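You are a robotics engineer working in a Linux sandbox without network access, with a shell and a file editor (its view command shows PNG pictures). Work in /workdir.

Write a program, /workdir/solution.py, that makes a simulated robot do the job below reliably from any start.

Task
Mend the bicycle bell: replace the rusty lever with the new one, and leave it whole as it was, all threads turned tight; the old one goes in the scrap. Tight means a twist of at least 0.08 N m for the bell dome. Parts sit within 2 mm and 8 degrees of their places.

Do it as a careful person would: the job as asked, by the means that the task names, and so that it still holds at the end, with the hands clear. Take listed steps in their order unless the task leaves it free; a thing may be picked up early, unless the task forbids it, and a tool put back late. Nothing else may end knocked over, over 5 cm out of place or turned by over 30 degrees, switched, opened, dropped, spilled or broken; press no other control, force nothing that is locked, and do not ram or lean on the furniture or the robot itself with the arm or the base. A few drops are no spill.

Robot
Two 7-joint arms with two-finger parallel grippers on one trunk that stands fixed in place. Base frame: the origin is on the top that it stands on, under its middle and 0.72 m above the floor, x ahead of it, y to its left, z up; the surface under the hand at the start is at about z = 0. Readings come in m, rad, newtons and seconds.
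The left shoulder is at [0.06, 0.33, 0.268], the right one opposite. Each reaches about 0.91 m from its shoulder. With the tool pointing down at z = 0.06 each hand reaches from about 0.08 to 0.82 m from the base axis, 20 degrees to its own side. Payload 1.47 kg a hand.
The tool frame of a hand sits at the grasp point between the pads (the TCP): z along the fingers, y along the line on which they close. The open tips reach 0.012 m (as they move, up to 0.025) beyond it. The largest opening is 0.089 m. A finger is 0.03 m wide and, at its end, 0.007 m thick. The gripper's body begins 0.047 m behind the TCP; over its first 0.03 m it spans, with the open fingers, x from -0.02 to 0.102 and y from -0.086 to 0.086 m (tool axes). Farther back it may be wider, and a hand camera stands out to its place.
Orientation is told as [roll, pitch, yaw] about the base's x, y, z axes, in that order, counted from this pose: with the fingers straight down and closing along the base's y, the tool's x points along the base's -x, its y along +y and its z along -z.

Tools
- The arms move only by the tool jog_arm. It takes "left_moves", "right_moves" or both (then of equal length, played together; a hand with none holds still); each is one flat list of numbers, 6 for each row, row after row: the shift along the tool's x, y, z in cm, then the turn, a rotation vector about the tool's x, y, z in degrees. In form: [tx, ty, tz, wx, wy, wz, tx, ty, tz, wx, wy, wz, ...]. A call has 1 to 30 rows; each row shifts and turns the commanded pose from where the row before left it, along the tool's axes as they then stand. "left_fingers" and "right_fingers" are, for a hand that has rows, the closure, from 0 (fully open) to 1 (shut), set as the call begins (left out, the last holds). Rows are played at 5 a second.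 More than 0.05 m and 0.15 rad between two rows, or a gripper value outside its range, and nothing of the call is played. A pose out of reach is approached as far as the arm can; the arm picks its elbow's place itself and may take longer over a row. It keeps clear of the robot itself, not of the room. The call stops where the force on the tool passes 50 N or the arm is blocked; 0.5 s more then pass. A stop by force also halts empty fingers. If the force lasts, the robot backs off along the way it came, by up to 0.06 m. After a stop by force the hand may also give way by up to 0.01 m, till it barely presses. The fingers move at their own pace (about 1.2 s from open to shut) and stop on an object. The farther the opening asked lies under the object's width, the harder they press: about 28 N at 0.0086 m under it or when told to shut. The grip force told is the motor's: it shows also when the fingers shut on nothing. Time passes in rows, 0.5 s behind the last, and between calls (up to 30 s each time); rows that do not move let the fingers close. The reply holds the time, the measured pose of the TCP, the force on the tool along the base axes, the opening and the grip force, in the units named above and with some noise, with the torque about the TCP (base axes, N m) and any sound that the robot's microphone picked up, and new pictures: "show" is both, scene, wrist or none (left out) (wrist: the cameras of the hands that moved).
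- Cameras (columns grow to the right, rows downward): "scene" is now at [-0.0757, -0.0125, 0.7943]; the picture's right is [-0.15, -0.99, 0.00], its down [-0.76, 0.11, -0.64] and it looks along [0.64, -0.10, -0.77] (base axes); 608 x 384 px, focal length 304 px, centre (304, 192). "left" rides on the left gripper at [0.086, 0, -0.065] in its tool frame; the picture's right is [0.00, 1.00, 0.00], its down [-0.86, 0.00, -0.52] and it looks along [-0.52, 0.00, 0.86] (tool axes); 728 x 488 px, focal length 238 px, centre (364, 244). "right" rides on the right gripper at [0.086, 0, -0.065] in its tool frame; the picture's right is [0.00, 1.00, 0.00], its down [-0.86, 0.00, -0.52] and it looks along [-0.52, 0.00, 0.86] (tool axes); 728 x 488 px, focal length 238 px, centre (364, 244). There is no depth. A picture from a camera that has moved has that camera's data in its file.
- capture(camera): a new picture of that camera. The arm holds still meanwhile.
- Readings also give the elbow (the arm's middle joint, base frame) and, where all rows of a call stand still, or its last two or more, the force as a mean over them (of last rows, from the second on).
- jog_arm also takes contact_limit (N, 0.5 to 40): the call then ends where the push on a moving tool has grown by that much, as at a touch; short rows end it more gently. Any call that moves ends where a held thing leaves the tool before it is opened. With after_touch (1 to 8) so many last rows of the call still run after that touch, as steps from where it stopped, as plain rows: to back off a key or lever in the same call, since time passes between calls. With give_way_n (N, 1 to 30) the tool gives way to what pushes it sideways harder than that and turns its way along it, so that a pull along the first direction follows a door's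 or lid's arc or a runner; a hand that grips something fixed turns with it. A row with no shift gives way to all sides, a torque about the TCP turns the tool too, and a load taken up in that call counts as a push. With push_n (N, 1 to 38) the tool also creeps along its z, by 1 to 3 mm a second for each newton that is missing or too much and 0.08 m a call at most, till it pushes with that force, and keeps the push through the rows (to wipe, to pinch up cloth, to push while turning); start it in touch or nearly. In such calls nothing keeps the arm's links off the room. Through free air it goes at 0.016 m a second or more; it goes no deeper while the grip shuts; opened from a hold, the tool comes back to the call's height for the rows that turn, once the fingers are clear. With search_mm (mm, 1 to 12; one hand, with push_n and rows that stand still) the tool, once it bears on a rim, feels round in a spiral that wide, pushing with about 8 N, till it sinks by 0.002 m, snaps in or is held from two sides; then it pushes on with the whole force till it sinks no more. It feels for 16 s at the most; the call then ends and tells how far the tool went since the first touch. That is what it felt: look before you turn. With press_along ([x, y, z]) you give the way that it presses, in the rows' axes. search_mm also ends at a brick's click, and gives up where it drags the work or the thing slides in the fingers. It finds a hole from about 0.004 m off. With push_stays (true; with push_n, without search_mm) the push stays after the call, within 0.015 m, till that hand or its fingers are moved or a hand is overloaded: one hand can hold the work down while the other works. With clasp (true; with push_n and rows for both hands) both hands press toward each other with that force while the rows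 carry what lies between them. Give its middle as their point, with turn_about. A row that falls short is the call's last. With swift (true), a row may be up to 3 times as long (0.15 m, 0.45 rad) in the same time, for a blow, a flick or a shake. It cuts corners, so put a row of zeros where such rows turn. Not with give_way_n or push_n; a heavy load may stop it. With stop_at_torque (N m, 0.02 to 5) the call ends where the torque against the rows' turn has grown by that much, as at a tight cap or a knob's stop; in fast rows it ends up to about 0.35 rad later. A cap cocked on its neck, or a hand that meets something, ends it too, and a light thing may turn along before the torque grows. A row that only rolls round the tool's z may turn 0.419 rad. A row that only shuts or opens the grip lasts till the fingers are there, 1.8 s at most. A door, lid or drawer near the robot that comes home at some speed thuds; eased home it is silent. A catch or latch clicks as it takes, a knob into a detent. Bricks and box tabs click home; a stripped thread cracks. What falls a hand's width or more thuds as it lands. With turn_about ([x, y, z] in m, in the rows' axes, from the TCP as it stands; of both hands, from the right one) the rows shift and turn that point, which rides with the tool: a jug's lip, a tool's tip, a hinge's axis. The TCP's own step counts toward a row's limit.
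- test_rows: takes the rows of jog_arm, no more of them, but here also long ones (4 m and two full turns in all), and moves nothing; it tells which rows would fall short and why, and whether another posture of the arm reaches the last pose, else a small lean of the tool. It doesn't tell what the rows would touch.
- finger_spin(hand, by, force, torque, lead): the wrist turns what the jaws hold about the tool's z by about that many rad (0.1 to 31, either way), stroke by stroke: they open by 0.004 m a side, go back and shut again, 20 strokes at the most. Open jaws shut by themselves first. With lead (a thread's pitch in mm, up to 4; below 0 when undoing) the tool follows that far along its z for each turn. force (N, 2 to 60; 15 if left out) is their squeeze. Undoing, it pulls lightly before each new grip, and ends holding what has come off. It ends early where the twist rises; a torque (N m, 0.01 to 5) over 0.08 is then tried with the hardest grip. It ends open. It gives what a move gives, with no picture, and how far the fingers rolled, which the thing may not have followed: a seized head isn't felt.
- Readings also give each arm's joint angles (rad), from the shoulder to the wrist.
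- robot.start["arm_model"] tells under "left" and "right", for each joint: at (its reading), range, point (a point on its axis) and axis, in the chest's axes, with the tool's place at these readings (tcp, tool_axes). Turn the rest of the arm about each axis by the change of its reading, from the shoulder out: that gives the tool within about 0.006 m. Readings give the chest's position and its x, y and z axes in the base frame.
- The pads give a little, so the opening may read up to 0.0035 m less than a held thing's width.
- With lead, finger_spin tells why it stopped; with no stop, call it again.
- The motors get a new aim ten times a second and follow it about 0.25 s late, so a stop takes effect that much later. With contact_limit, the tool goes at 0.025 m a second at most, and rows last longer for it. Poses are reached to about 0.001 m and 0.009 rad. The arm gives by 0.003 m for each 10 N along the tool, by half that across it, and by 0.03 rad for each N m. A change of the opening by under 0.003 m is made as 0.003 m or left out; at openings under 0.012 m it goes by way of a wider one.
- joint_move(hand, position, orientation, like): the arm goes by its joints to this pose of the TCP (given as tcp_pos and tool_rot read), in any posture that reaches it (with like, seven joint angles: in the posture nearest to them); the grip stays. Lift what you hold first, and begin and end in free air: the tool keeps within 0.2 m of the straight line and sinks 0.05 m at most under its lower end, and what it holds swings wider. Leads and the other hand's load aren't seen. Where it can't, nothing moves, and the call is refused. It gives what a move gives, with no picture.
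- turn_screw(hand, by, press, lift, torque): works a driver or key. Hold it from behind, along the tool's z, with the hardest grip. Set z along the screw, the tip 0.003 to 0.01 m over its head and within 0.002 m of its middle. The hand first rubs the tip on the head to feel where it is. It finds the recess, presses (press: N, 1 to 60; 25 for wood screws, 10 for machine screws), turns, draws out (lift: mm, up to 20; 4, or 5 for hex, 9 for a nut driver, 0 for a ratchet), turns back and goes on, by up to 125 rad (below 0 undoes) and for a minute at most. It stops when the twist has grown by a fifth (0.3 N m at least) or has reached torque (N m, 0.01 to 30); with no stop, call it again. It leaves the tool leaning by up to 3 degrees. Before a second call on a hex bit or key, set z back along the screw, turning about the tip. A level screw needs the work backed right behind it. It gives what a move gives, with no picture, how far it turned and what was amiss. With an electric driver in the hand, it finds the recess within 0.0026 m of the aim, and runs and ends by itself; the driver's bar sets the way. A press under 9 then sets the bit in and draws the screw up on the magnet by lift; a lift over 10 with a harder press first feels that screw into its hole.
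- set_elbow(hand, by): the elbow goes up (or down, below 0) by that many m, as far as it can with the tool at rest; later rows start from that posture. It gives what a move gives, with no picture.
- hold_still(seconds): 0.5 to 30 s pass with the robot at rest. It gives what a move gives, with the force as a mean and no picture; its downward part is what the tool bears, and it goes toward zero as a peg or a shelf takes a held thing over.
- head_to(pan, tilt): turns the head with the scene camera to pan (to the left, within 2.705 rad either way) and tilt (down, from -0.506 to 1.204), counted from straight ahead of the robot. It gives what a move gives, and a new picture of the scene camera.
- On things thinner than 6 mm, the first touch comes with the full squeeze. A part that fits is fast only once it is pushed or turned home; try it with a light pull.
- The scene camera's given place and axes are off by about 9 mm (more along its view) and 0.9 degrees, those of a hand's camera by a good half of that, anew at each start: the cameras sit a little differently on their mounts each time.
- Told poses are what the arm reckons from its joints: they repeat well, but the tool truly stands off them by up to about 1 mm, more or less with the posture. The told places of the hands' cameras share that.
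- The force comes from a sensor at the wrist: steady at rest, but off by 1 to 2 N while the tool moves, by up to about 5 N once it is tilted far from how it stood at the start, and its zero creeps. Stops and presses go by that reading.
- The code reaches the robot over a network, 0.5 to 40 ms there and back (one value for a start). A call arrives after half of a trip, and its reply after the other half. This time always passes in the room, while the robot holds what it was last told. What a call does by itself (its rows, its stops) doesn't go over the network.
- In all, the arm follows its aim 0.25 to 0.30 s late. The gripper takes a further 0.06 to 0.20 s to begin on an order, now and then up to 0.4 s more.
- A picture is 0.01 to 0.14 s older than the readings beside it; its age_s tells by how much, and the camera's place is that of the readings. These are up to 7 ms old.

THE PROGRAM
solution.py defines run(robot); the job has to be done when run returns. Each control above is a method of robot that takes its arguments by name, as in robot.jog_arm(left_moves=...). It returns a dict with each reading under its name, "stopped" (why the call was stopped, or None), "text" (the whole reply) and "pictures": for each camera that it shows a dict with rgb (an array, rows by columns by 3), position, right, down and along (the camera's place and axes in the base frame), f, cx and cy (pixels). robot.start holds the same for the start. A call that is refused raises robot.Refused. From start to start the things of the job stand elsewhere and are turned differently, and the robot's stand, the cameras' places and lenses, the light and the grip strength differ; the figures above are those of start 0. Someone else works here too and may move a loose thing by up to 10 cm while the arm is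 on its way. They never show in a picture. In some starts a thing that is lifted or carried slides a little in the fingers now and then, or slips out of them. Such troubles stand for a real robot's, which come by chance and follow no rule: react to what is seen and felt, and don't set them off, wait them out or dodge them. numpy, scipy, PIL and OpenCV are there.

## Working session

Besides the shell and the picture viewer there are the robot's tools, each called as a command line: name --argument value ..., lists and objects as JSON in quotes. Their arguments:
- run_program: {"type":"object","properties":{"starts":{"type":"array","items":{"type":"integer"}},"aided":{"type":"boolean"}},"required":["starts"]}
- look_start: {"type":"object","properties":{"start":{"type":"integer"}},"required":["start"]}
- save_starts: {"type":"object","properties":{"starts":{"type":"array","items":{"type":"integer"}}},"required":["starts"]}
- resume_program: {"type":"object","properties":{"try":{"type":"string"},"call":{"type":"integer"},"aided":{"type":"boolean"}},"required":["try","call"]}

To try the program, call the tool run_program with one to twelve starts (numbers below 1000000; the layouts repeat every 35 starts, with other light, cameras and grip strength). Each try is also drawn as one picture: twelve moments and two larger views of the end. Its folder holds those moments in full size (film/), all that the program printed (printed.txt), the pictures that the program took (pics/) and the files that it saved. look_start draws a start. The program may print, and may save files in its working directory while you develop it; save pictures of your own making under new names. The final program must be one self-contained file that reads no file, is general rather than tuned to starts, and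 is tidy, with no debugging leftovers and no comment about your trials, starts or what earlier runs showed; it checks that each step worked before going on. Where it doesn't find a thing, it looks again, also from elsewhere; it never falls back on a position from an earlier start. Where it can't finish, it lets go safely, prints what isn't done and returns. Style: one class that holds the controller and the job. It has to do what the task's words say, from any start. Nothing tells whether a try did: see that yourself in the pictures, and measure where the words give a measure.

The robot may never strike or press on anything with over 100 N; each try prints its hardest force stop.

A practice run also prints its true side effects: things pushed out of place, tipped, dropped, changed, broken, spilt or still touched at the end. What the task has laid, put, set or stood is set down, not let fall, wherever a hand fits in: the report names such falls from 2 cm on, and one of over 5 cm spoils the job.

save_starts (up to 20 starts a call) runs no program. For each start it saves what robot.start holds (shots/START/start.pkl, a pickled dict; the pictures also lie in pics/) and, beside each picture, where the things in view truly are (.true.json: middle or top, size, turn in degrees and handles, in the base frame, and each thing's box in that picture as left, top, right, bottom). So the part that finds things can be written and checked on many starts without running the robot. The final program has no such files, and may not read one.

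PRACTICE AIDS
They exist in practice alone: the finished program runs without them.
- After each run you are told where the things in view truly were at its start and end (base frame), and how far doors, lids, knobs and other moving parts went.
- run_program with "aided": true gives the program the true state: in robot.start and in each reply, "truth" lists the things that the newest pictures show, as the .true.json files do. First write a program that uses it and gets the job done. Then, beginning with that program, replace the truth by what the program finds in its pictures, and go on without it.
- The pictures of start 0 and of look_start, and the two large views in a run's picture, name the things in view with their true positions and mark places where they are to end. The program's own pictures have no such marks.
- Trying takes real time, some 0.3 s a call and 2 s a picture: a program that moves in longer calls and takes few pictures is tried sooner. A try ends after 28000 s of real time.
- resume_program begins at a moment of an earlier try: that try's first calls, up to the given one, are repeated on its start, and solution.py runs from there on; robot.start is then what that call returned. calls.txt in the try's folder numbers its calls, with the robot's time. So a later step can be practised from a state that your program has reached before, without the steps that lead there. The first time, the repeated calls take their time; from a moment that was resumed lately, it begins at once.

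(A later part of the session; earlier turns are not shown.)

```bash
cd /workdir; cat src/a_geometry.py src/b_vision.py
```

```text
"""Mends a bicycle bell: opens it, swaps the rusty lever for the new one and closes it tight again.

The things are known by their shapes and found by fitting these to the pictures. Poses are 4 x 4
matrices in the base frame; lengths are in m, but shapes and grips are written down in mm.
"""
from collections import namedtuple
from itertools import product
from types import SimpleNamespace

import cv2
import numpy as np
from scipy.spatial import ConvexHull
from scipy.spatial.transform import Rotation

MM = 0.001
DEG = np.pi / 180


# ---------------------------------------------------------------- poses

def pose(position=(0, 0, 0), rotation=None):
    matrix = np.eye(4)
    matrix[:3, 3] = position
    if rotation is not None:
        matrix[:3, :3] = rotation
    return matrix


def shift(x=0.0, y=0.0, z=0.0):
    return pose((x, y, z))


def turn(x=0.0, y=0.0, z=0.0):
    return pose(rotation=Rotation.from_rotvec([x, y, z]).as_matrix())


def at(x=0.0, y=0.0, z=0.0, yaw=0.0):
    """An upright pose from mm and degrees."""
    return shift(x * MM, y * MM, z * MM) @ turn(z=yaw * DEG)


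def nudge(numbers):
    """A pose from a shift and a rotation vector."""
    return shift(*numbers[:3]) @ turn(*numbers[3:6])


def inverse(matrix):
    return np.linalg.inv(matrix)


def apply(matrix, points):
    return np.asarray(points) @ matrix[:3, :3].T + matrix[:3, 3]


def difference(a, b):
    """The shift and the rotation vector, in the axes of pose a, that lead to pose b."""
    step = inverse(a) @ b
    return np.append(step[:3, 3], Rotation.from_matrix(step[:3, :3]).as_rotvec())


def distance(a, b):
    """How far two poses are apart, seen from above."""
    return np.linalg.norm(a[:2, 3] - b[:2, 3])


def yaw_of(matrix):
    return np.arctan2(matrix[1, 0], matrix[0, 0])


def wrap(angle, period=2 * np.pi):
    return (angle + period / 2) % period - period / 2


def line(start, end, step, angle=0.14):
    """Poses along the straight way between two poses, without the first."""
    way = difference(start, end)
    count = int(np.ceil(max(np.linalg.norm(way[:3]) / step, np.linalg.norm(way[3:]) / angle, 1e-6)))
    return [start @ nudge(way * k / count) for k in range(1, count + 1)]


DOWN = turn(y=np.pi)


# ---------------------------------------------------------------- shapes

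Solid = namedtuple("Solid", "colour corners planes")


def solid(colour, corners, place=np.eye(4)):
    """A convex piece of one colour."""
    corners = apply(place, np.array(corners, float) * MM)
    return Solid(colour, corners, np.unique(ConvexHull(corners).equations.round(7), axis=0))


def box(xs, ys, zs):
    return list(product(xs, ys, zs))


def block(xs, ys, zs, bevel):
    """Corners of a box with bevelled edges."""
    inner = [(low + bevel, high - bevel) for low, high in (xs, ys, zs)]
    return box(xs, inner[1], inner[2]) + box(inner[0], ys, inner[2]) + box(inner[0], inner[1], zs)


def lathe(profile, x=0.0, y=0.0):
    """Corners of a body of revolution about an upright axis, from (radius, height) pairs."""
    angles = np.linspace(0, 2 * np.pi, 36 if profile[0][0] > 8 else 20, endpoint=False)
    return [(x + r * np.cos(a), y + r * np.sin(a), z) for r, z in profile for a in angles]


def disc(radius, bottom, top, x=0.0, y=0.0):
    return lathe([(radius, bottom), (radius, top)], x, y)


def rod(radius, start, end, height):
    """Corners of a level cylinder along x."""
    return [(z, y, x + height) for x, y, z in disc(radius, start, end)]


def corners_of(solids):
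    return np.concatenate([piece.corners for piece in solids])


def entry(piece, origin, rays):
    """How far along each ray a solid begins; infinite where the ray misses it."""
    height = piece.planes[:, :3] @ origin + piece.planes[:, 3]
    slope = rays @ piece.planes[:, :3].T
    reach = -height / np.where(np.abs(slope) < 1e-12, 1e-12, slope)
    near = np.where(slope < 0, reach, 0).max(1)
    far = np.where(slope >= 0, reach, np.inf).min(1)
    return np.where(near < far, near, np.inf)


def gap(points, solids, place, far=0.1):
    """A lower bound of the distance between some points and a body, told up to far."""
    local, least = apply(inverse(place), points), far
    for piece in solids:
        near = ((local > piece.corners.min(0) - far) & (local < piece.corners.max(0) + far)).all(1)
        least = (local[near] @ piece.planes[:, :3].T + piece.planes[:, 3]).max(1).min(initial=least)
    return least


def lever(pad, top, sides):
    """A lever about its pivot, with the thumb pad along x. Its top may look unlike its sides."""
    pieces = [solid(pad, block((18.2, 36), (-3.45, 3.45), (0, 14), 1.25))]
    for colour, arm, hub in ((sides, (0, 2.45), (0, 6.05)), (top, (2.45, 2.5), (6.05, 6.1))):
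        pieces += [solid(colour, disc(4.95, *hub)), solid(colour, box((0, 20), (-3.5, 3.5), arm)),
                   solid(colour, box((0,), (-3, 3), arm) + box((22.3,), (-4.7, 4.7), arm), at(yaw=135))]
    return pieces + [solid("steel", disc(2.1, 6.1, 6.15))]


def pin(height, place):
    return solid("chrome", lathe([(2, 0), (2, height - 1), (1.1, height)]), place)


# The places of the parts in the stand.
POST, PIVOT, AXLE = at(z=66), at(-9.06, -17.13, 66, -110), at(15.28, -3.18, 66, 168.5)
CAP = at(z=71.3, yaw=-110)

DOME = lathe([(29, 0), (29, 10), (27.5, 13.9), (22, 20.5), (12, 24.8), (2, 25.3)])
RACK = [solid("red", box((-68, 68), (-34, 34), (0, 5.8))),
        solid("red", box((-63.5, -48.7), (-16.6, 16.6), (3, 53.8))),
        solid("red", box((48.7, 63.5), (-16.6, 16.6), (3, 53.8))),
        solid("steel", rod(11.1, -81, 64, 38.7)),
        solid("black", rod(15, 64, 150, 38.7))]
BASE = [solid("steel", disc(28.25, -0.5, 0), POST),
        solid("steel", box((0, 22.9), (-10.4, 10.4), (-0.5, 0)), PIVOT),
        pin(25.1, POST), pin(8, PIVOT), pin(10.4, AXLE)]

# The first solid of each thing has the colour by which it is looked for.
SHAPES = {
    "stand": RACK + BASE,
    "bell": [solid("gold", DOME, CAP), *RACK, *BASE],
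    "dome": [solid("gold", DOME)],
    "striker": [solid("gold", disc(5.6, 16.7, 18.35, 16.1)),
                solid("gold", disc(5.6, 16.7, 18.35, -16.1)),
                solid("black", box((-21.9, 21.9), (-4.95, 4.95), (13.6, 16.4))),
                solid("black", disc(5.6, 13.6, 17.3)),
                solid("hole", disc(2.1, 17.3, 17.35)),
                solid("black", disc(4.9, 0, 13.6))],
    "gear": [solid("cream", disc(10.6, 6, 8.5)), solid("cream", disc(4.45, 0, 12.1)), solid("hole", disc(2.1, 12.1, 12.15))],
    "rusty lever": lever("rust", "rust", "rust"),
    "new lever": lever("blue", "chrome", "steel"),
    "tray": [solid("gold", box((-55, 55), (-50, 50), (0, 4))),
             *(solid("gold", box((52 * s, 55 * s), (-50, 50), (0, 24))) for s in (-1, 1)),
             *(solid("gold", box((-55, 55), (47 * s, 50 * s), (0, 24))) for s in (-1, 1))],
    "leaflet": [solid("cream", box((-210, 210), (-97, 97), (0,)) + box((-210, 210), (55, 65), (265,)))],
}
GUARD = [solid("steel", disc(10, 66, 91))]


# ---------------------------------------------------------------- pictures

COLOURS = {"table": (155, 190, 165), "red": (160, 45, 45), "gold": (180, 135, 25), "blue": (35, 85, 190),
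           "rust": (140, 72, 45), "cream": (215, 212, 195), "steel": (150, 152, 160), "chrome": (150, 150, 155),
           "black": (35, 35, 38), "hole": (5, 5, 5)}
PALETTE = list(COLOURS)
RGB = np.array(list(COLOURS.values()), float)


def colour_masks(rgb):
    """For each colour of the palette, the pixels that may show it."""
    smooth = cv2.GaussianBlur(rgb, (0, 0), 0.7)
    hue, saturation, value = cv2.split(cv2.cvtColor(smooth, cv2.COLOR_RGB2HSV))
    green = 1 - smooth[..., 0] / np.maximum(smooth[..., 1], 1)
    table = (hue > 70) & (hue < 185) & (saturation > 0.04) & (saturation < 0.45) & (value > 50)
    table &= green > 0.4 * (np.percentile(green[table], 85) if table.any() else 0)
    vivid = (saturation > 0.4) & (value > 35)
    hue = (hue + 30) % 360 - 30
    return np.stack([table,
                     vivid & (hue < 11),
                     vivid & (hue > 28) & (hue < 62),
                     vivid & (hue > 205) & (hue < 250) & (value > 60),
                     vivid & (hue > 7) & (hue < 32),
                     ~table & ~vivid & (value > 110),
                     ~table & ~vivid,
                     ~table,
                     ~table & (value < 100),
                     value >= 0])


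def camera_of(picture):
    axes = np.array([picture["right"], picture["down"], picture["along"]], float).T
    return pose(picture["position"], Rotation.from_matrix(axes).as_matrix())


def view_of(picture, carrier=np.eye(4), mount=None, covers=()):
    """A picture with its camera, which sits on a carrier or else where it is told to be.

    covers are bodies in front of the lens whose edges are not to be trusted.
    """
    rgb = np.asarray(picture["rgb"], np.float32)
    return SimpleNamespace(rgb=rgb, masks=colour_masks(rgb), carrier=carrier, covers=list(covers),
                           camera=camera_of(picture) if mount is None else carrier @ mount, focal=picture["f"],
                           centre=np.array([picture["cx"], picture["cy"]]) - 0.5, size=np.array(rgb.shape[1::-1]))


def project(view, points, camera=None):
    local = apply(inverse(view.camera if camera is None else camera), points)
    return local[..., :2] / np.maximum(local[..., 2:], 1e-3) * view.focal + view.centre


def rays_of(view, pixels):
    flat = (np.asarray(pixels, float) - view.centre) / view.focal
    rays = np.concatenate([flat, np.ones_like(flat[..., :1])], -1) @ view.camera[:3, :3].T
    return rays / np.linalg.norm(rays, axis=-1, keepdims=True)


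def on_level(view, pixel, height):
    """Where a pixel's ray meets a level; far off if it does not look down."""
    ray, origin = rays_of(view, pixel), view.camera[:3, 3]
    return origin + ray * (height - origin[2]) / min(ray[2], -1e-3)


def inside(view, pixels):
    return ((pixels >= 2) & (pixels < view.size - 3)).all(-1)


def shows(view, colour, points):
    """Whether the picture has the colour at each of the points."""
    pixels = project(view, points)
    column, row = np.moveaxis(np.clip(pixels.round(), 0, view.size - 1).astype(int), -1, 0)
    return inside(view, pixels) & view.masks[PALETTE.index(colour), row, column]


def paint(view, bodies, corner, size, step=1):
    """The colours that the bodies give a window of the picture; 0 where none of them is."""
    canvas = np.zeros(tuple(size[::-1]), np.uint8)
    pieces = [(apply(place, piece.corners), piece.colour) for solids, place in bodies for piece in solids]
    for corners, colour in sorted(pieces, key=lambda piece: piece[0][:, 2].max()):
        pixels = np.clip((project(view, corners) - corner) / step, -4000, 4000)
        cv2.fillConvexPoly(canvas, cv2.convexHull((pixels * 8).astype(np.int32)), PALETTE.index(colour), shift=3)
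    return canvas


def overlay(view, masks, solids, place):
    """Slides a body's likeness over the picture: how well it agrees at best, and by what shift in pixels.

    masks are the picture's colours, but the first tells where it shows what is known to be there.
    """
    pixels = project(view, apply(place, corners_of(solids)))
    extent = np.ptp(pixels, axis=0)
    step = int(np.ceil(extent.max() / 48))
    play = int(extent.max() / step / 2) + 2
    corner = np.floor(pixels.min(0)).astype(int) - 5 * step
    size = (extent / step).astype(int) + 11
    likeness = paint(view, [(solids, place)], corner, size, step)
    body = (likeness > 0).astype(np.uint8)
    ring = cv2.dilate(body, np.ones((7, 7))) - cv2.dilate(body, np.ones((3, 3)))
    columns, rows = (corner[k] + step * np.arange(-play, size[k] + play) for k in (0, 1))
    window = masks[:, np.clip(rows, 0, view.size[1] - 1)[:, None], np.clip(columns, 0, view.size[0] - 1)]
    window &= inside(view, np.stack(np.meshgrid(columns, rows), -1))

    def count(index, template):
        return cv2.matchTemplate(window[index].astype(np.float32), template.astype(np.float32), cv2.TM_CCORR)

    within = sum(count(index, likeness == index) for index in np.unique(likeness)[1:]) / body.sum()
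    scores = within * count(0, ring) / ring.sum()
    row, column = np.unravel_index(scores.argmax(), scores.shape)
    return scores[row, column], (np.array([column, row]) - play) * step


def sightings(view, solids, stances, others, near, radius):
    """Where a body may stand, by its colours: (score, pose) pairs, the best first.

    stances are the poses to try, apart from their place on the table; it is looked for within the
    radius about the point near.
    """
    known = paint(view, [*others, *view.covers], (0, 0), view.size)
    masks = view.masks.copy()
    masks[0] |= (known > 0) & np.take_along_axis(view.masks, known[None], 0)[0]
    key = PALETTE.index(solids[0].colour)
    taken = cv2.dilate((view.masks[key] & masks[0] & (known > 0)).astype(np.uint8), np.ones((3, 3)))
    _, _, stats, middles = cv2.connectedComponentsWithStats((view.masks[key] & (taken == 0)).astype(np.uint8))
    centre = solids[0].corners.mean(0)
    sides = np.sort(np.ptp(solids[0].corners, axis=0))
    span = np.ptp(corners_of(solids), axis=0).max()
    blobs = []
    for area, middle in zip(stats[1:, cv2.CC_STAT_AREA], middles[1:]):
        point = on_level(view, middle, apply(stances[0], centre)[2])
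        scale = view.focal / np.linalg.norm(point - view.camera[:3, 3])
        if (np.linalg.norm(point[:2] - near[:2]) < radius + span / 2
                and max(0.12 * sides[1] * sides[2] * scale ** 2, 4) < area < 3 * (span * scale) ** 2):
            blobs.append((-area / scale ** 2, *middle))
    found = []
    for _, *middle in sorted(blobs)[:6]:
        tries = []
        for stance in stances:
            spot = apply(stance, centre)
            score, offset = overlay(view, masks, solids, pose(on_level(view, middle, spot[2]) - spot) @ stance)
            tries.append((score, pose(on_level(view, middle + offset, spot[2]) - spot) @ stance))
        found += sorted(tries, key=lambda pair: -pair[0])[:1]
    return sorted(found, key=lambda pair: -pair[0])


def cast(view, pixels, bodies):
    """The distance and the colour of the first solid that each pixel shows."""
    rays = rays_of(view, pixels)
    depth, colour = np.full(len(rays), np.inf), np.zeros(len(rays), int)
    for solids, place in bodies:
        origin, local = apply(inverse(place), view.camera[:3, 3]), rays @ place[:3, :3]
        for piece in solids:
            reach = entry(piece, origin, local)
            colour[reach < depth] = PALETTE.index(piece.colour)
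            depth = np.minimum(depth, reach)
    return depth, colour


def outline(view, solids, place, others):
    """The visible colour edges of a body: points in its frame, their normals, and the colours on both sides."""
    points, normals, inner = [], [], []
    for piece in solids:
        pixels = project(view, apply(place, piece.corners))
        ring = cv2.convexHull(pixels.astype(np.float32), returnPoints=False)[:, 0]
        ring = np.append(ring, ring[0])
        sides = np.diff(pixels[ring], axis=0)
        run = np.append(0, np.cumsum(np.linalg.norm(sides, axis=1)))
        stops = np.arange(1, run[-1], max(2, run[-1] / 200))
        side = sides[np.searchsorted(run, stops, "right") - 1]
        points.append(np.stack([np.interp(stops, run, axis) for axis in piece.corners[ring].T], 1))
        normals.append(side[:, ::-1] * [1, -1] / np.linalg.norm(side, axis=1, keepdims=True))
        inner.append(np.full(len(stops), PALETTE.index(piece.colour)))
    points, normals, inner = (np.concatenate(column) for column in (points, normals, inner))
    world = apply(place, points)
    pixels = project(view, world)
    bodies = [(solids, place), *others, *view.covers]
    outer = cast(view, pixels + 1.5 * normals, bodies)[1]
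    keep = inside(view, pixels) & (outer != inner) & (cast(view, pixels - 1.5 * normals, bodies)[1] == inner)
    keep &= cast(view, pixels, bodies)[0] > np.linalg.norm(world - view.camera[:3, 3], axis=1) - 1.5 * MM
    for side in (-3, 3):
        keep &= np.isinf(cast(view, pixels + side * normals, view.covers)[0])
    return points[keep], normals[keep], inner[keep], outer[keep]


def edge_strength(view, spots, normals, change):
    """How much the picture changes across each spot in the way that the change of colour expects."""
    def sample(offset):
        grid = np.ascontiguousarray(spots + offset, np.float32)
        return cv2.remap(view.rgb, grid, None, cv2.INTER_LINEAR, borderMode=cv2.BORDER_REPLICATE)

    across, along = 0.75 * normals[:, None], 0.6 * normals[:, None, ::-1] * [1, -1]
    step = sum(sample(side + across) - sample(side - across) for side in (along, -along)) / 2
    lighter = change.mean(1, keepdims=True)
    tint = change - lighter
    vivid = np.linalg.norm(tint, axis=1, keepdims=True)
    light = np.where(np.abs(lighter) > 70, step.mean(2) * np.sign(lighter), np.abs(step.mean(2)))
    return np.einsum("nkc,nc->nk", step, tint / np.maximum(vivid, 20)) + light * np.where(vivid > 60, 0.25, 0.8)


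def match(view, solids, place, others, reach):
    """Pairs a body's edges with those of the picture: points, normals, pixels and weights."""
    points, normals, inner, outer = outline(view, solids, place, others)
    if not len(points):
        return points, normals, normals, np.zeros(0)
    pixels = project(view, apply(place, points))
    offsets = np.arange(-reach, reach + 0.1, 0.5)
    spots = pixels[:, None] + offsets[:, None] * normals[:, None]
    strength = edge_strength(view, spots, normals, RGB[outer] - RGB[inner])
    found = (strength * np.exp(-0.5 * (offsets / reach) ** 2)).argmax(1)
    best = np.clip(found, 1, len(offsets) - 2)
    before, peak, after = (strength[np.arange(len(best)), best + k] for k in (-1, 0, 1))
    fraction = np.clip((after - before) / np.maximum(2 * (2 * peak - before - after), 1e-3), -1, 1)
    weight = np.clip((peak - 4) / 25, 0, 1) * (found == best)
    return points, normals, pixels + (offsets[best] + 0.5 * fraction)[:, None] * normals, weight


def fit(views, solids, place, spread, others=(), mount=None, reaches=(5, 3, 2, 2)):
    """Moves a body till its edges lie on those of the pictures.

    spread tells how far it may shift (mm) and turn (degrees) in its own axes. With a mount, that of
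    the camera is fitted too. Returns the pose, the share of the outline that was found, and the mount.
    """
    spread = np.array([*spread, 4, 4, 4, 0.6, 0.6, 0.6]) * np.tile(np.repeat([MM, DEG], 3), 2)
    free = np.diag(spread)[(spread > 0) & (np.arange(12) < (6 if mount is None else 12))]
    numbers, share = np.zeros(len(free)), 0.0

    def poses(values):
        change = values @ free
        return place @ nudge(change[:6]), None if mount is None else mount @ nudge(change[6:])

    def misses(values, matches):
        body, seat = poses(values)
        return np.concatenate([
            ((project(view, apply(body, points), None if mount is None else view.carrier @ seat) - pixels) * normals).sum(1)
            for view, (points, normals, pixels, _) in zip(views, matches)])

    for reach in reaches:
        matches = [match(view, solids, poses(numbers)[0], others, reach) for view in views]
        trust = np.concatenate([pairs[3] for pairs in matches])
        if len(trust) < 10:
            return place, 0.0, mount
        for _ in range(4):
            miss = misses(numbers, matches)
            slopes = np.stack([(misses(numbers + 0.01 * unit, matches) - miss) / 0.01 for unit in np.eye(len(free))], 1)
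            weighted = slopes.T * trust / (1 + (miss / (0.3 * reach)) ** 2)
            numbers = numbers - np.linalg.solve(weighted @ slopes + np.eye(len(free)), weighted @ miss + numbers)
        share = np.mean((trust > 0.15) & (np.abs(misses(numbers, matches)) < 1.0))
        if mount is not None:
            for view in views:
                view.camera = view.carrier @ poses(numbers)[1]
    return poses(numbers)[0], share, poses(numbers)[1]
```

```bash
cd /workdir; cat src/c_robot.py
```

```text
# ---------------------------------------------------------------- the table top

CELL = 0.01
CELLS = np.stack(np.meshgrid(np.arange(-0.2, 1.1, CELL), np.arange(-1, 1, CELL), indexing="ij"), -1)


def leaflet_likeness(views, place):
    """How well a pose explains the pictures: the face is pale with red drawings, and hides the table."""
    x, z = np.meshgrid(np.arange(-0.2, 0.21, 0.01), np.arange(0.01, 0.26, 0.01))
    face = apply(place, np.stack([x, -0.097 + 0.57 * z, z], -1))
    pale, red, table = (np.any([shows(view, colour, face) for view in views], 0).mean()
                        for colour in ("cream", "red", "table"))
    return pale * min(red / 0.01, 1) * (1 - table) ** 4


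def find_leaflet(views, bare, stand):
    """The pose of the leaflet that faces the stand, by its footprint in the bare table; None if it is not seen."""
    grid = np.stack(np.meshgrid(*[np.arange(-28, 29) * CELL] * 2, indexing="ij"), -1)
    best, found = 0.08, None
    for yaw in np.arange(0, 360, 3) * DEG:
        x, y = np.moveaxis(grid @ turn(z=yaw)[:2, :2], -1, 0)
        front, depth = np.abs(x) < 0.21, np.abs(y + 0.047) < 0.05
        zones = (front & depth, front & (np.abs(y + 0.112) < 0.015), depth & (np.abs(np.abs(x) - 0.225) < 0.015))
        under, before, beside = (cv2.filter2D(bare.astype(np.float32), -1, zone / zone.sum()) for zone in zones)
        x, y = np.moveaxis((stand[:2, 3] - CELLS) @ turn(z=yaw)[:2, :2], -1, 0)
        scores = (1 - under) ** 2 * before * (0.5 + beside) / 1.5 * (np.abs(x) < -1.5 * y) * (np.hypot(x, y) < 0.6)
        for row, column in np.argwhere((scores == cv2.dilate(scores, np.ones((15, 15)))) & (scores > 0.25)):
            place = shift(*CELLS[row, column], stand[2, 3]) @ turn(z=yaw)
            score = scores[row, column] * leaflet_likeness(views, place)
            if score > best:
                best, found = score, place
    if found is None:
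        return None
    return fit(views, SHAPES["leaflet"], found, (20, 5, 0, 0, 0, 2), reaches=(20, 10, 5, 3))[0]


# ---------------------------------------------------------------- the robot's shape

HANDS = ("left", "right")
WIDEST = 0.089
FINGER = 15 * MM
UPPER_ARM, FOREARM, WRIST_BACK, WRIST_SIDE = 0.298, 0.351, 0.247, 0.076
MIX = np.array([np.prod(box((1 - a, a), (1 - b, b), (1 - c, c)), axis=1)
                for a, b, c in product(np.linspace(0, 1, 6), repeat=3)])


def tip_reach(opening):
    """How far the fingertips stand out beyond the TCP."""
    return np.interp(opening, [0, 0.008, 0.02, 0.04, 0.058, 0.07, WIDEST],
                     [24.6, 25.5, 25.7, 24.6, 21.9, 19.1, 12.6]) * MM


def finger_corners(opening, slack=0.0):
    """The eight corners, in mm and tool axes, of each finger and of its linkage."""
    half, tip, side = opening / 2 / MM - slack, tip_reach(opening) / MM + slack, FINGER / MM + slack
    finger = ((half, half + 7 + 2 * slack, tip), (half, half + 14 + 2 * slack, tip - 45))
    linkage = ((half, half + 22, tip - 45), (0, 55 + 0.7 * half, -70))
    return [[(x, sign * y, z) for x in (-side, side) for inner, outer, z in levels for y in (inner, outer)]
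            for levels in (finger, linkage) for sign in (-1, 1)]


def hand_points(opening):
    """Points that fill the fingers, the gripper's body and its camera, in tool axes."""
    rest = [box((-40, 40), (-70, 70), (-70, -170)), box((20, 102), (-45, 45), (-47, -100))]
    return np.concatenate([MIX @ corners for corners in finger_corners(opening) + rest]) * MM


def arm_points(shoulder, tool):
    """Points along an arm with its elbow up, from the shoulder to the gripper; None beyond its reach."""
    back = tool[:3, 3] - WRIST_BACK * tool[:3, 2]
    outward = (back - shoulder) * [1, 1, 0]
    outward -= (outward @ tool[:3, 2]) * tool[:3, 2]
    wrist = back - WRIST_SIDE * outward / np.linalg.norm(outward)
    length = np.linalg.norm(wrist - shoulder)
    if not 0.14 < length < 0.635:
        return None
    along = (wrist - shoulder) / length
    upward = np.array([0, 0, 1]) - along[2] * along
    share = (UPPER_ARM ** 2 + length ** 2 - FOREARM ** 2) / (2 * length)
    elbow = shoulder + share * along + np.sqrt(UPPER_ARM ** 2 - share ** 2) * upward / np.linalg.norm(upward)
    joints = [shoulder, elbow, wrist, back, (back + tool[:3, 3]) / 2]
    return np.concatenate([np.linspace(a, b, 8) for a, b in zip(joints, joints[1:])])


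def to_polar(shoulder, tool):
    """A tool pose as radius, azimuth and height about a shoulder, twist, and lean about two level axes.

    The twist runs from 0 to a full turn, as the last joint does, which cannot pass 0.
    """
    x, y = tool[:2, 3] - shoulder[:2]
    azimuth = np.arctan2(y, x)
    local = turn(z=-azimuth) @ tool @ DOWN
    axis = np.cross([0, 0, 1], local[:3, 2])
    lean = axis / np.sinc(np.arccos(np.clip(local[2, 2], -1, 1)) / np.pi)
    return np.array([np.hypot(x, y), azimuth, tool[2, 3], yaw_of(turn(*-lean) @ local) % (2 * np.pi), *lean[:2]])


def from_polar(shoulder, radius, azimuth, height, twist, *lean):
    return shift(*shoulder[:2], height) @ turn(z=azimuth) @ shift(radius) @ turn(*lean) @ turn(z=twist) @ DOWN


# ---------------------------------------------------------------- the parts of the bell

# seat: its pose in the stand; tips: where the fingertips take it; width: the opening that holds it;
# pin: how high over its seat it meets its pin; period: the turn after which it looks the same.
Part = namedtuple("Part", "seat tips width pin period")
Grip = namedtuple("Grip", "tool width opening")

LEVER = Part(PIVOT, at(30, 0, 4.3), 7 * MM, 8 * MM, 360 * DEG)
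PARTS = {"dome": Part(CAP, at(z=2.8), 57 * MM, 6 * MM, 0),
         "striker": Part(POST, at(-6, 0, 11.3, 180), 10.8 * MM, 24.9 * MM, 180 * DEG),
         "gear": Part(AXLE, at(-4, 0, 4), 19.6 * MM, 10.4 * MM, 0),
         "rusty lever": LEVER,
         "new lever": LEVER}
DOME_TOP = 96.6 * MM
LIFT = 0.035
HOVER = 0.06
HIGH = 0.33
STROKE = 45 * DEG
TIGHT = 0.14


def grip_at(tips, width, yaw=0.0, pitch=0.0, roll=0.0, play=11 * MM):
    """A grip whose fingertips stay at their height however the tool leans. Angles are in degrees."""
    pitch, roll = pitch * DEG, roll * DEG
    rise = FINGER * abs(np.sin(pitch)) + ((width + play) / 2 + 7 * MM) * abs(np.sin(roll))
    aside = 0.6 * FINGER * np.sign(pitch) * (abs(pitch) > 10 * DEG)
    tool = tips @ turn(z=yaw * DEG) @ shift(z=rise) @ DOWN @ shift(aside) @ turn(x=roll) @ turn(y=pitch)
    return Grip(tool @ shift(z=-tip_reach(width)), width, width + play)


def fitting_grips(name):
    """The grips, in a part's axes, with which it goes in and out of the bell; the best first."""
    part = PARTS[name]
    return [grip_at(part.tips, part.width, yaw, pitch) for yaw in (0, 180) for pitch in (0, -6, 6)]


def other_grips(name):
    """Further grips that will do to fetch a part from an awkward place; the best first."""
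    part = PARTS[name]
    if part is LEVER:
        ways = [(at(27, 0, 3), 7 * MM, yaw) for yaw in (0, 180)] + [(at(27, 0, 4), 17 * MM, yaw) for yaw in (90, 270)]
    else:
        ways = [(at(z=part.tips[2, 3] / MM), part.width, yaw) for yaw in range(0, 360, 180 if part.period else 30)]
    leans = ((0, 0), (15, 0), (-15, 0), (30, 0), (-30, 0), (0, 12), (0, -12), (45, 0), (-45, 0))
    return [grip_at(tips, width, yaw, *lean) for lean in leans for tips, width, yaw in ways]
```

```bash
cd /workdir; sed -n 1,320p src/d_job.py
```

```text
# ---------------------------------------------------------------- the robot at work

class BellMender:
    """The controller and the job. A step that does not work raises RuntimeError."""

    def __init__(self, robot):
        self.robot = robot
        self.state = robot.start
        self.hand = self.main_hand = "right"
        chest = pose(self.state["chest position"], np.array(self.state["chest axes"]).T)
        self.model = self.state["arm_model"]
        self.shoulders = {hand: apply(chest, self.model[hand]["point"][1]) for hand in HANDS}
        self.mounts = {}
        self.places = {}
        self.seats = {}
        self.seated = set()
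        self.load = self.held = self.grip = None
        self.bare = np.zeros(CELLS.shape[:2], bool)
        self.level = 0.0
        self.undone = 0.0
        self.dome_touch = 0.0

    # ------------------------------------------------------------ readings

    def tool(self):
        rotation = Rotation.from_euler("xyz", self.state[f"{self.hand}_tool_rot"]).as_matrix()
        return pose(self.state[f"{self.hand}_tcp_pos"], rotation) @ DOWN

    def width(self):
        return self.state[f"{self.hand}_grip_width"]

    def twist(self):
        return self.state[f"{self.hand}_ft_torque"][2]

    def polar(self, tool):
        return to_polar(self.shoulders[self.hand], tool)

    def look(self):
        """A new picture of the working hand's camera."""
        picture, tool = self.robot.capture(camera=self.hand)["pictures"][self.hand], self.tool()
        fingers = [solid("black", corners) for corners in finger_corners(self.width(), slack=1.0)]
        mount = self.mounts.setdefault(self.hand, inverse(tool) @ camera_of(picture))
        return view_of(picture, tool, mount, [(fingers, tool)])

    def bodies(self, without=None):
        return [(SHAPES[name], place) for name, place in self.places.items() if name not in (without, "leaflet")]

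    # ------------------------------------------------------------ moving

    def rows(self, poses):
        """The steps that lead from where the tool is through the poses."""
        return [difference(a, b) for a, b in zip([self.tool(), *poses], poses)]

    def moves(self, rows):
        return {f"{self.hand}_moves": (np.array(rows) * np.repeat([100, 1 / DEG], 3)).ravel().tolist()}

    def jog(self, rows, opening=None, **options):
        """Plays rows of steps. Tells whether the robot stopped on the way."""
        if opening is not None:
            options[f"{self.hand}_fingers"] = float(np.clip(1 - opening / WIDEST, 0, 1))
        for first in range(0, len(rows), 30):
            self.state = self.robot.jog_arm(**self.moves(rows[first:first + 30]), **options)
            if self.state["stopped"]:
                break
        if self.load and self.width() < self.grip.width / 2:
            raise RuntimeError(f"the {self.load} slipped out of the fingers")
        return bool(self.state["stopped"])

    def stay(self, rows=1, **options):
        return self.jog(np.zeros((rows, 6)), **options)

    def slide(self, target, step=0.02, **options):
        return self.jog(self.rows(line(self.tool(), target, step)), **options)

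    def rise(self, height, step=0.02, **options):
        return self.slide(shift(z=height) @ self.tool(), step, **options)

    def spin(self, angle, step=22.5 * DEG, **options):
        """Sets the fingers, then turns the upright tool about its axis, anticlockwise seen from above."""
        count = int(np.ceil(abs(angle) / step - 0.05))
        return self.jog([np.zeros(6)] + [np.eye(6)[5] * -angle / max(count, 1)] * count, **options)

    def follow(self, path, opening=None):
        """Travels along a path. The elbow swings out as the hand turns, so it is raised again on the way."""
        for leg in np.array_split(path, len(path) // 16 + 1):
            if self.jog(self.rows(leg), opening) or np.linalg.norm(self.tool()[:3, 3] - leg[-1][:3, 3]) > 0.01:
                raise RuntimeError("the hand did not get to where it was sent")
            arm = arm_points(self.shoulders[self.hand], self.tool())
            if arm is not None and arm[:, 2][7] - self.state[f"{self.hand}_elbow"][2] > 0.015:
                self.state = self.robot.set_elbow(hand=self.hand, by=0.3)

    def touch_down(self, target, early=4 * MM, late=3 * MM):
        """Goes straight down to a pose, the last of the way by feel. Tells how far over it the tool met something."""
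        if not self.slide(shift(z=early) @ target, 5 * MM, contact_limit=4):
            self.slide(shift(z=-late) @ target, 1 * MM, contact_limit=2)
        return self.tool()[2, 3] - target[2, 3]

    def clear(self, poses, opening, without=None):
        """Whether the arm reaches all the poses while it, the hand and its load keep off the known things."""
        arms = [arm_points(self.shoulders[self.hand], tool) for tool in poses]
        if any(arm is None for arm in arms):
            return False
        points = hand_points(opening)
        if self.load:
            points = np.concatenate([points, apply(self.held, corners_of(SHAPES[self.load]))])
        points, arms = np.concatenate([apply(tool, points) for tool in poses]), np.concatenate(arms)
        for name, place in self.places.items():
            margin = 25 * MM if name == "leaflet" else 3 * MM
            solids = SHAPES[name] + GUARD * (name == "stand")
            if name != without and (gap(points, solids, place, margin) < margin or gap(arms, solids, place, 0.07) < 0.07):
                return False
        return True

    def route(self, target, opening=None, then=None, without=None):
        """A free way to a pose (up, round the shoulder, and down), or None.

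        then is a pose to which the tool must be able to go on in a straight line; the thing named by
        without does not count as in the way there.
        """
        opening = self.width() if opening is None else opening
        start, end = self.polar(self.tool()), self.polar(target)
        onward = [] if then is None else line(target, then, 0.02)
        if not (15 * DEG < end[3] < 345 * DEG and self.clear([target], opening)
                and self.clear([target, *onward], opening, without)):
            return None
        lowest = max(start[2], end[2])
        for height in [lowest, *np.arange(lowest + 0.03, HIGH + 0.05, 0.04)]:
            first, last = (np.r_[place[:2], height, place[3:]] for place in (start, end))
            change = np.abs(last - first)
            shifts = np.hypot(change[0], change[1] * max(start[0], end[0])) / 0.03
            turns = (abs(last[1] + last[3] - first[1] - first[3]) + np.hypot(*change[4:])) / 0.13
            across = [from_polar(self.shoulders[self.hand], *place)
                      for place in np.linspace(first, last, int(max(shifts, turns)) + 2)]
            onto = across[1:] + line(across[-1], target, 0.03)
            if self.clear(onto, opening):
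                path = line(self.tool(), across[0], 0.03) + onto
                probe = path[::len(path) // 24 + 1] + [target, *onward[-1:]]
                verdict = self.robot.test_rows(**self.moves(self.rows(probe)))["text"]
                return path if "every row is in reach" in verdict else None
        return None

    def go(self, target, opening=None):
        """Travels to a pose, if there is a way."""
        path = self.route(target, opening)
        if path:
            self.follow(path, opening)
        return bool(path)

    def swing(self, radius, azimuth, twist):
        """Goes by the joints, high over everything, to a posture with the elbow up."""
        self.rise(max(HIGH + 0.03 - self.tool()[2, 3], 0), 0.03)
        target = from_polar(self.shoulders[self.hand], radius, azimuth, HIGH + 0.03, twist)
        sign = np.sign(self.model[self.hand]["axis"][0][2])
        self.state = self.robot.joint_move(
            hand=self.hand, position=target[:3, 3].tolist(), orientation=[0.0, 0.0, float(wrap(azimuth + twist))],
            like=[float(sign * azimuth), -0.4, 0.0, 1.9, 0.0, 1.5, float(sign * (np.pi - twist))])

    def stand_aside(self, hand):
        self.hand = hand
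        self.swing(0.38, np.sign(self.shoulders[hand][1]) * 65 * DEG, np.pi)

    def use(self, hand):
        """Takes the other arm out of the way and brings this one over the bell."""
        self.stand_aside(HANDS[hand == "left"])
        self.hand = hand
        radius, azimuth = self.polar(self.places["stand"])[:2]
        self.swing(np.clip(radius, 0.25, 0.52), azimuth, 45 * DEG)

    # ------------------------------------------------------------ finding things

    def look_round(self, place, height, twists=(45, 135, 225, 315)):
        """Pictures from over a place, with the hand turned all ways; from high up, also from both sides of it."""
        radius, azimuth = self.polar(place)[:2]
        radius = np.clip(radius, 0.21, 0.68 if height < 0.2 else 0.52)
        if self.polar(self.tool())[3] > np.pi:
            twists = twists[::-1]
        for twist in twists:
            aside = 0.06 / radius * np.sign(180 - twist) * (height > 0.2)
            target = from_polar(self.shoulders[self.hand], radius, azimuth + aside, self.level + height, twist * DEG)
            if self.go(target, WIDEST):
                yield self.look()

    def look_with_head(self):
        """Pictures of the whole table, with both arms out of the way."""
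        for hand in HANDS:
            self.stand_aside(hand)
        for pan in (0.0, -0.8, 0.8):
            self.state = self.robot.head_to(pan=pan, tilt=0.95)
            yield view_of(self.state["pictures"]["scene"])

    def spot_bell(self, views):
        """The score and the pose of what looks most like the bell on its stand."""
        stances = [shift(z=self.level) @ at(yaw=yaw) for yaw in range(0, 360, 10)]
        found = [pair for view in views for pair in sightings(view, SHAPES["bell"], stances, [], np.zeros(2), 1.0)]
        return max(found, key=lambda pair: pair[0], default=(0.0, None))

    def find_bell(self):
        """Finds the bell and brings the nearer hand over it. Returns that hand's pictures of all around."""
        score, place = self.spot_bell(view_of(picture) for picture in self.robot.start["pictures"].values())
        for _ in range(3):
            if score < 0.3:
                score, place = self.spot_bell(self.look_with_head())
            if place is None:
                continue
            self.places["stand"] = place
            self.main_hand = min(HANDS, key=lambda hand: distance(pose(self.shoulders[hand]), place))
            self.use(self.main_hand)
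            views = list(self.look_round(place, HIGH))
            score, place = self.spot_bell(views)
            if score < 0.45:
                score = 0.0
            elif distance(place, self.places["stand"]) < 0.06:
                self.places["stand"] = place
                return views
        raise RuntimeError("the bell was not found")

    def calibrate(self, views, spread):
        """Fits the stand's pose and the mount of the hand's camera to pictures of the bell from several sides."""
        shape = SHAPES["bell" if "dome" in self.seated else "stand"]
        others = [(SHAPES[name], self.places[name]) for name in self.seated - {"dome"}]
        place, share, self.mounts[self.hand] = fit(views, shape, self.places["stand"], spread, others,
                                                   self.mounts[self.hand], (10, 6, 3, 2, 2))
        if share < 0.35:
            raise RuntimeError("the stand does not look as it should")
        return place

    def set_stand(self, place):
        self.places["stand"], self.level = place, place[2, 3]
        self.seats = {name: place @ part.seat for name, part in PARTS.items()}
        self.places.update({name: self.seats[name] for name in self.seated})

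    def feel_dome(self):
        """The height of the dome's top, by a touch of the shut fingers."""
        for grip in fitting_grips("dome"):
            top = self.seats["dome"] @ shift(z=DOME_TOP - PARTS["dome"].seat[2, 3] + tip_reach(0))
            target = top @ pose(rotation=grip.tool[:3, :3])
            if self.go(shift(z=0.02) @ target, 0.0):
                self.stay(2)
                height = self.touch_down(target, 6 * MM, 6 * MM)
                touched = self.state["stopped"]
                self.rise(0.02)
                if touched and abs(height) < 6 * MM:
                    return self.level + DOME_TOP + height
        raise RuntimeError("the dome was not felt where it was seen")

    def survey(self):
        """Measures the bell, and finds the free table, the leaflet, the tray and the new lever."""
        views = self.find_bell()
        self.seated = set(PARTS) - {"new lever"}
        self.set_stand(self.places["stand"])
        self.set_stand(self.calibrate(views, (10, 10, 1, 0, 0, 6)))
        cells = np.dstack([CELLS, np.full(CELLS.shape[:2], self.level)])
        self.bare = np.any([shows(view, "table", cells) for view in views], 0)
        leaflet = find_leaflet(views, self.bare, self.places["stand"])
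        if leaflet is not None:
            self.places["leaflet"] = leaflet
        close = list(self.look_round(self.places["stand"], 0.145))
        self.set_stand(self.calibrate(views + close, (3, 3, 1, 0, 0, 2)))
        self.set_stand(shift(z=self.feel_dome() - self.level - DOME_TOP) @ self.places["stand"])
        self.set_stand(self.calibrate(views + close, (3, 3, 0, 0, 0, 2)))
        self.dome_touch = self.level + DOME_TOP
        for name in ("tray", "new lever"):
            if not self.locate(name, views + close):
                self.search(name)

    def locate(self, name, views):
        """Looks for a loose thing in some pictures and notes its place. Tells whether it was found."""
        solids, others, last = SHAPES[name], self.bodies(name), self.places.get(name)
        period = PARTS[name].period if name in PARTS else 180 * DEG
        spread = (6, 6, 0, 0, 0, 10 if period else 0)
        yaws = np.arange(0, 360, 10 if period else 360)
        stances = [shift(z=self.level) @ turn(z=0 if last is None else yaw_of(last)) @ at(yaw=yaw) for yaw in yaws]
        best, place = 0.0, None
        if last is not None:
            place, best, _ = fit(views[-1:], solids, last, spread, others)
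        if best < 0.7:
            found = [(score, guess, view) for view in views
                     for score, guess in sightings(view, solids, stances, others, self.places["stand"][:2, 3], 0.6)]
            for score, guess, view in sorted(found, key=lambda item: -item[0])[:3]:
                guess, share, _ = fit([view], solids, guess, spread, others)
                if score > 0.3 and share > best:
                    best, place = share, guess
        if best < 0.5:
            return False
        if period and last is not None:
            turned = yaw_of(place) - yaw_of(last)
            place = place @ turn(z=wrap(turned, period) - turned)
        self.places[name] = place
        return True

    def search(self, name):
        """Looks for a thing from over its last place, from over the bell and from all round that."""
        stand = self.places["stand"]
        stations = [(self.places.get(name, stand), 0.16), (stand, HIGH)]
        stations += [(stand @ at(yaw=yaw) @ shift(0.2), HIGH) for yaw in (270, 180, 90, 0)]
        for place, height in stations:
            if any(self.locate(name, [view]) for view in self.look_round(place, height)):
                return
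        raise RuntimeError(f"the {name} was not found")

    def measure_load(self, view):
        """Finds how the load sits in the fingers. Tells whether it was seen there."""
        spread = (3, 1, 0.3, 0.5, 4 if self.load == "striker" else 1, 1)
        fits = [fit([view], SHAPES[self.load], self.tool() @ self.held @ at(x), spread, self.bodies(), reaches=(5, 3, 2, 2))
                for x in (0, -3, 3)]
        place, share, _ = max(fits, key=lambda result: result[1])
        if share > 0.4:
            self.held = inverse(self.tool()) @ place
        return share > 0.4

    def measure_seat(self, name, view):
        """The seat of a part as this very picture shows it."""
        others = [(RACK, self.places["stand"]), *self.bodies("stand")]
        if self.load:
            others.append((SHAPES[self.load], self.tool() @ self.held))
        place, share, _ = fit([view], BASE, self.places["stand"], (0.3, 0.3, 0, 0, 0, 0.1), others, reaches=(3, 2, 2))
        return place @ PARTS[name].seat if share > 0.5 else self.seats[name]
```

```bash
cd /workdir; sed -n 320,620p src/d_job.py
```

```text
    # ------------------------------------------------------------ taking and putting down

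    def close_on(self, name, grip, target):
        """Goes down over a part and grips it."""
        blocked = self.slide(target, 5 * MM, contact_limit=4, opening=grip.opening)
        if blocked and self.tool()[2, 3] > target[2, 3] + 1.5 * MM:
            raise RuntimeError(f"the fingers met something on their way to the {name}")
        self.stay(opening=max(grip.width - 10 * MM, 0))
        if abs(self.width() - grip.width) > 3 * MM:
            raise RuntimeError(f"the fingers did not close on the {name}")

    def take_up(self, name, grip):
        """Notes the gripped part as the load, centred between the fingers."""
        self.load, self.grip = name, grip
        self.held = inverse(self.tool()) @ self.places.pop(name)
        self.held[1, 3] = inverse(grip.tool)[1, 3]
        self.seated.discard(name)

    def let_go(self):
        """Opens the fingers, notes where the load stays, and draws the hand back."""
        name, self.load = self.load, None
        self.places[name] = self.tool() @ self.held
        self.stay(opening=self.grip.opening)
        self.rise(0.01, 5 * MM)
        self.rise(HOVER - 0.01)

    def fits_bell(self, name, tool):
        """Whether the main hand can work at a part's seat with this grip."""
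        shoulder, target = self.shoulders[self.main_hand], self.seats[name] @ tool
        spare = 20 * DEG + STROKE * (name == "dome")
        return arm_points(shoulder, target) is not None and spare < to_polar(shoulder, target)[3] < 2 * np.pi - spare

    def good_grips(self, name):
        return [grip for grip in fitting_grips(name) if self.fits_bell(name, grip.tool)]

    def hover_over(self, name, grips):
        """Goes over a loose part with the first of the grips that has a way to it; None if none has."""
        for grip in grips:
            target = self.places[name] @ grip.tool
            path = self.route(shift(z=HOVER) @ target, grip.opening, target, name)
            if path:
                self.follow(path, grip.opening)
                return grip
        return None

    def pick(self, name, grips):
        """Picks a loose part off the table. Tells False if none of the grips gets at it."""
        for _ in range(5):
            grip = self.hover_over(name, grips)
            if grip is None:
                return False
            before = self.places[name]
            if not self.locate(name, [self.look()]):
                self.search(name)
                continue
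            change = difference(before, self.places[name])
            if np.linalg.norm(change[:3]) < 0.01 and abs(change[5]) < 10 * DEG:
                target = self.places[name] @ grip.tool
                self.slide(shift(z=0.03) @ target)
                self.close_on(name, grip, target)
                self.take_up(name, grip)
                self.rise(HOVER)
                return True
        raise RuntimeError(f"the {name} was not where it had been seen")

    def free_spots(self):
        """Places on the bare table with room around them, the handiest first."""
        room = cv2.distanceTransform(self.bare.astype(np.uint8), cv2.DIST_L2, 5) * CELL
        spots = CELLS[room > 0.06]
        for name, place in self.places.items():
            spots = spots[np.linalg.norm(spots - place[:2, 3], axis=1) > (0.14 if name == "tray" else 0.085)]
        cost = np.linalg.norm(spots - self.places["stand"][:2, 3], axis=1)
        for hand in {self.hand, self.main_hand}:
            radius = np.linalg.norm(spots - self.shoulders[hand][:2], axis=1)
            cost += 3 * np.abs(radius - np.clip(radius, 0.28, 0.62))
        return [shift(*spot, self.level) for spot in spots[np.argsort(cost)]]

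    def lay_down(self):
        """Sets the load down on a free spot, turned so that the main hand can fit it into the bell from there."""
        name, shoulder = self.load, self.shoulders[self.main_hand]
        yaw, good = yaw_of(self.tool() @ self.held), self.good_grips(name)[0].tool
        for spot, turned in product(self.free_spots()[:200:5], (0, 45, -45, 90, -90, 135, -135, 180)):
            place = spot @ turn(z=yaw + turned * DEG)
            if not 40 * DEG < to_polar(shoulder, place @ good)[3] < 320 * DEG:
                continue
            target = place @ inverse(self.held)
            path = self.route(shift(z=HOVER) @ target, then=target)
            if not path:
                continue
            self.follow(path)
            self.measure_load(self.look())
            target = place @ inverse(self.held)
            self.slide(shift(z=0.03) @ target)
            height = self.touch_down(target, 5 * MM, 6 * MM)
            if height < 5 * MM:
                self.let_go()
                self.places[name] = place
                return
            self.rise(HOVER)
            self.bare[np.linalg.norm(CELLS - spot[:2, 3], axis=-1) < 0.03] = False
            return self.lay_down()
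        raise RuntimeError(f"there is no free spot for the {name}")

    def fetch(self, name):
        """Brings a part from an awkward place to a handy one, with the other arm if need be."""
        if not self.pick(name, other_grips(name)):
            self.use(HANDS[self.main_hand == "left"])
            if self.hand not in self.mounts:
                self.calibrate(list(self.look_round(self.places["stand"], HIGH)), (0.5, 0.5, 0.5, 0, 0, 0))
            if not self.pick(name, other_grips(name)):
                raise RuntimeError(f"neither hand gets at the {name}")
        self.lay_down()
        if self.hand != self.main_hand:
            self.use(self.main_hand)

    def take(self, name):
        """Gets a part into the main hand, out of the bell or off the table."""
        if name not in self.seated:
            if not self.pick(name, self.good_grips(name)):
                self.fetch(name)
                if not self.pick(name, self.good_grips(name)):
                    raise RuntimeError(f"the hand does not get at the {name}")
            return
        grip = self.good_grips(name)[0]
        self.reach_seat(name, grip)
        target = self.places[name] @ grip.tool
        self.close_on(name, grip, target)
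        if name == "dome":
            self.unscrew(grip)
        self.take_up(name, grip)
        if self.rise(LIFT, 5 * MM, contact_limit=10):
            raise RuntimeError(f"the {name} does not come off")

    def reach_seat(self, name, grip):
        """Brings the open fingers over a part in the bell, and measures how that is turned."""
        if not self.go(shift(z=HOVER) @ self.places[name] @ grip.tool, grip.opening):
            raise RuntimeError(f"the hand does not get at the {name}")
        if PARTS[name].period:
            place, share, _ = fit([self.look()], SHAPES[name], self.places[name], (0.5, 0.5, 0, 0, 0, 8), self.bodies(name))
            if share < 0.3:
                raise RuntimeError(f"the {name} is not seen in the bell")
            self.places[name] = self.seats[name] @ turn(z=difference(self.seats[name], place)[5])
        self.slide(shift(z=0.03) @ self.places[name] @ grip.tool)

    # ------------------------------------------------------------ the thread

    def wind_back(self, grip, angle):
        """Lets go of the dome and turns the hand to the start of a stroke."""
        start = self.seats["dome"] @ turn(z=angle) @ grip.tool
        self.spin(wrap(yaw_of(start) - yaw_of(self.tool())), opening=grip.opening)
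        if np.linalg.norm(difference(self.tool(), start)[:3]) > 0.7 * MM:
            self.slide(start)

    def stroke(self, grip, angle, step=22.5 * DEG, **options):
        """Grips the dome and turns it. Tells whether the robot stopped on the way."""
        before = yaw_of(self.tool())
        stopped = self.spin(angle, step, opening=grip.width - 10 * MM, **options)
        if abs(self.width() - grip.width) > 3 * MM:
            raise RuntimeError("the fingers do not hold the dome")
        self.undone += wrap(yaw_of(self.tool()) - before)
        return stopped

    def unscrew(self, grip):
        """Turns the dome stroke by stroke till a light pull lifts it."""
        for _ in range(40):
            self.wind_back(grip, -STROKE)
            self.stroke(grip, 2 * STROKE)
            if not self.rise(4 * MM, 1.1 * MM, contact_limit=2.5):
                self.places["dome"] = self.tool() @ inverse(grip.tool) @ turn(z=self.undone - STROKE)
                return
        raise RuntimeError("the dome does not come off")

    def screw_on(self, grip):
        """Turns the dome down its thread, more slowly near the end, till it is tight."""
        for count in range(40):
            self.wind_back(grip, STROKE)
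            step = 22.5 * DEG if count and self.undone > 6 * STROKE else 7.5 * DEG
            press = {} if count else {"push_n": 3}
            if self.stroke(grip, -2 * STROKE, step, stop_at_torque=0.07, **press) and self.tighten(grip):
                return
        raise RuntimeError("the dome does not get tight")

    def tighten(self, grip):
        """Turns the dome on in small steps till the twist is well over what is asked. Tells whether it got there."""
        self.wind_back(grip, STROKE)
        rest = self.twist()
        for _ in range(25):
            self.stroke(grip, -3 * DEG, 3 * DEG)
            if self.twist() - rest > TIGHT:
                return True
        return False

    # ------------------------------------------------------------ the job

    def slip_on(self, name, seat):
        """Lowers the load over its pin till it sits. Tells whether it does."""
        target = seat @ inverse(self.held)
        down = (inverse(target)[:3, :3] @ [0, 0, -1]).tolist()
        self.slide(shift(z=PARTS[name].pin + 5 * MM) @ target, 5 * MM)
        self.slide(shift(z=-1 * MM) @ target, 1 * MM, contact_limit=1.5)
        for feel in (False, False, True, False):
            height = self.tool()[2, 3] - target[2, 3]
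            if feel:
                self.stay(5, push_n=5, search_mm=3, press_along=down)
            else:
                self.stay(8 + int(max(height, 0) / 1.3 / MM), push_n=4, give_way_n=1, press_along=down)
            if self.tool()[2, 3] - target[2, 3] < (4 if name == "dome" else 1.3) * MM:
                return distance(self.tool() @ self.held, seat) < 4 * MM
        return False

    def install(self, name):
        self.take(name)
        self.measure_load(self.look())
        if not self.go(shift(z=LIFT) @ self.seats[name] @ inverse(self.held)):
            raise RuntimeError(f"the hand does not get the {name} to the bell")
        view = self.look()
        self.measure_load(view)
        if not self.slip_on(name, self.measure_seat(name, view)):
            raise RuntimeError(f"the {name} does not go onto its pin")
        if name == "dome":
            self.load, self.places[name] = None, self.seats[name]
            self.screw_on(self.grip)
            self.load = name
        self.let_go()
        self.places[name] = self.seats[name]
        self.seated.add(name)
        self.look()

    def straighten(self, name):
        """Checks how a part in the bell is turned, and turns it to its place if it is off."""
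        grip = self.good_grips(name)[0]
        for _ in range(3):
            self.reach_seat(name, grip)
            if abs(difference(self.seats[name], self.places[name])[5]) < 3 * DEG:
                self.rise(0.03)
                return
            self.close_on(name, grip, self.places[name] @ grip.tool)
            self.take_up(name, grip)
            self.jog(self.rows(line(self.tool(), self.seats[name] @ inverse(self.held), 1 * MM, 0.03)))
            self.let_go()
            self.places[name] = self.seats[name]
            self.seated.add(name)
        raise RuntimeError(f"the {name} does not stay straight")

    def set_aside(self, name):
        self.take(name)
        self.lay_down()

    def tray_poses(self):
        """Tool poses that rest the load on the tray's floor, the most upright first."""
        centre = corners_of(SHAPES[self.load]).mean(0)
        points = np.concatenate([apply(self.held, corners_of(SHAPES[self.load])), hand_points(self.grip.opening)])
        radius, azimuth = self.polar(self.places["tray"])[:2]
        twist = self.polar(self.tool())[3]
        for lean, turned in product((0, 15, 25, 35, 45, 55), (0, 45, -45, 90, -90, 135, -135, 180)):
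            tool = from_polar(self.shoulders[self.hand], radius, azimuth, 0, twist + turned * DEG, 0, -lean * DEG)
            offset = self.places["tray"][:2, 3] - apply(tool @ self.held, centre)[:2]
            yield shift(*offset, self.level + 4 * MM - apply(tool, points)[:, 2].min()) @ tool

    def scrap(self, name):
        self.take(name)
        for _ in range(4):
            ways = ((target, self.route(shift(z=HOVER) @ target, then=shift(z=6 * MM) @ target))
                    for target in self.tray_poses())
            target, path = next((way for way in ways if way[1]), (None, None))
            if not path:
                raise RuntimeError("the hand does not reach the tray")
            self.follow(path)
            before = self.places["tray"]
            if not self.locate("tray", [self.look()]):
                self.search("tray")
            elif distance(before, self.places["tray"]) < 0.015:
                self.touch_down(pose(self.places["tray"][:3, 3] - before[:3, 3]) @ target, 6 * MM, 4 * MM)
                self.rise(2 * MM)
                self.let_go()
                self.look()
                return
        raise RuntimeError("the tray was not where it had been seen")

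    def mend(self):
        self.survey()
        for name in ("dome", "striker", "gear"):
            self.set_aside(name)
        self.scrap("rusty lever")
        for name in ("new lever", "gear", "striker"):
            self.install(name)
        for name in ("new lever", "striker"):
            self.straighten(name)
        self.install("dome")
        self.feel_dome()
        self.rise(0.15)


def run(robot):
    BellMender(robot).mend()
```

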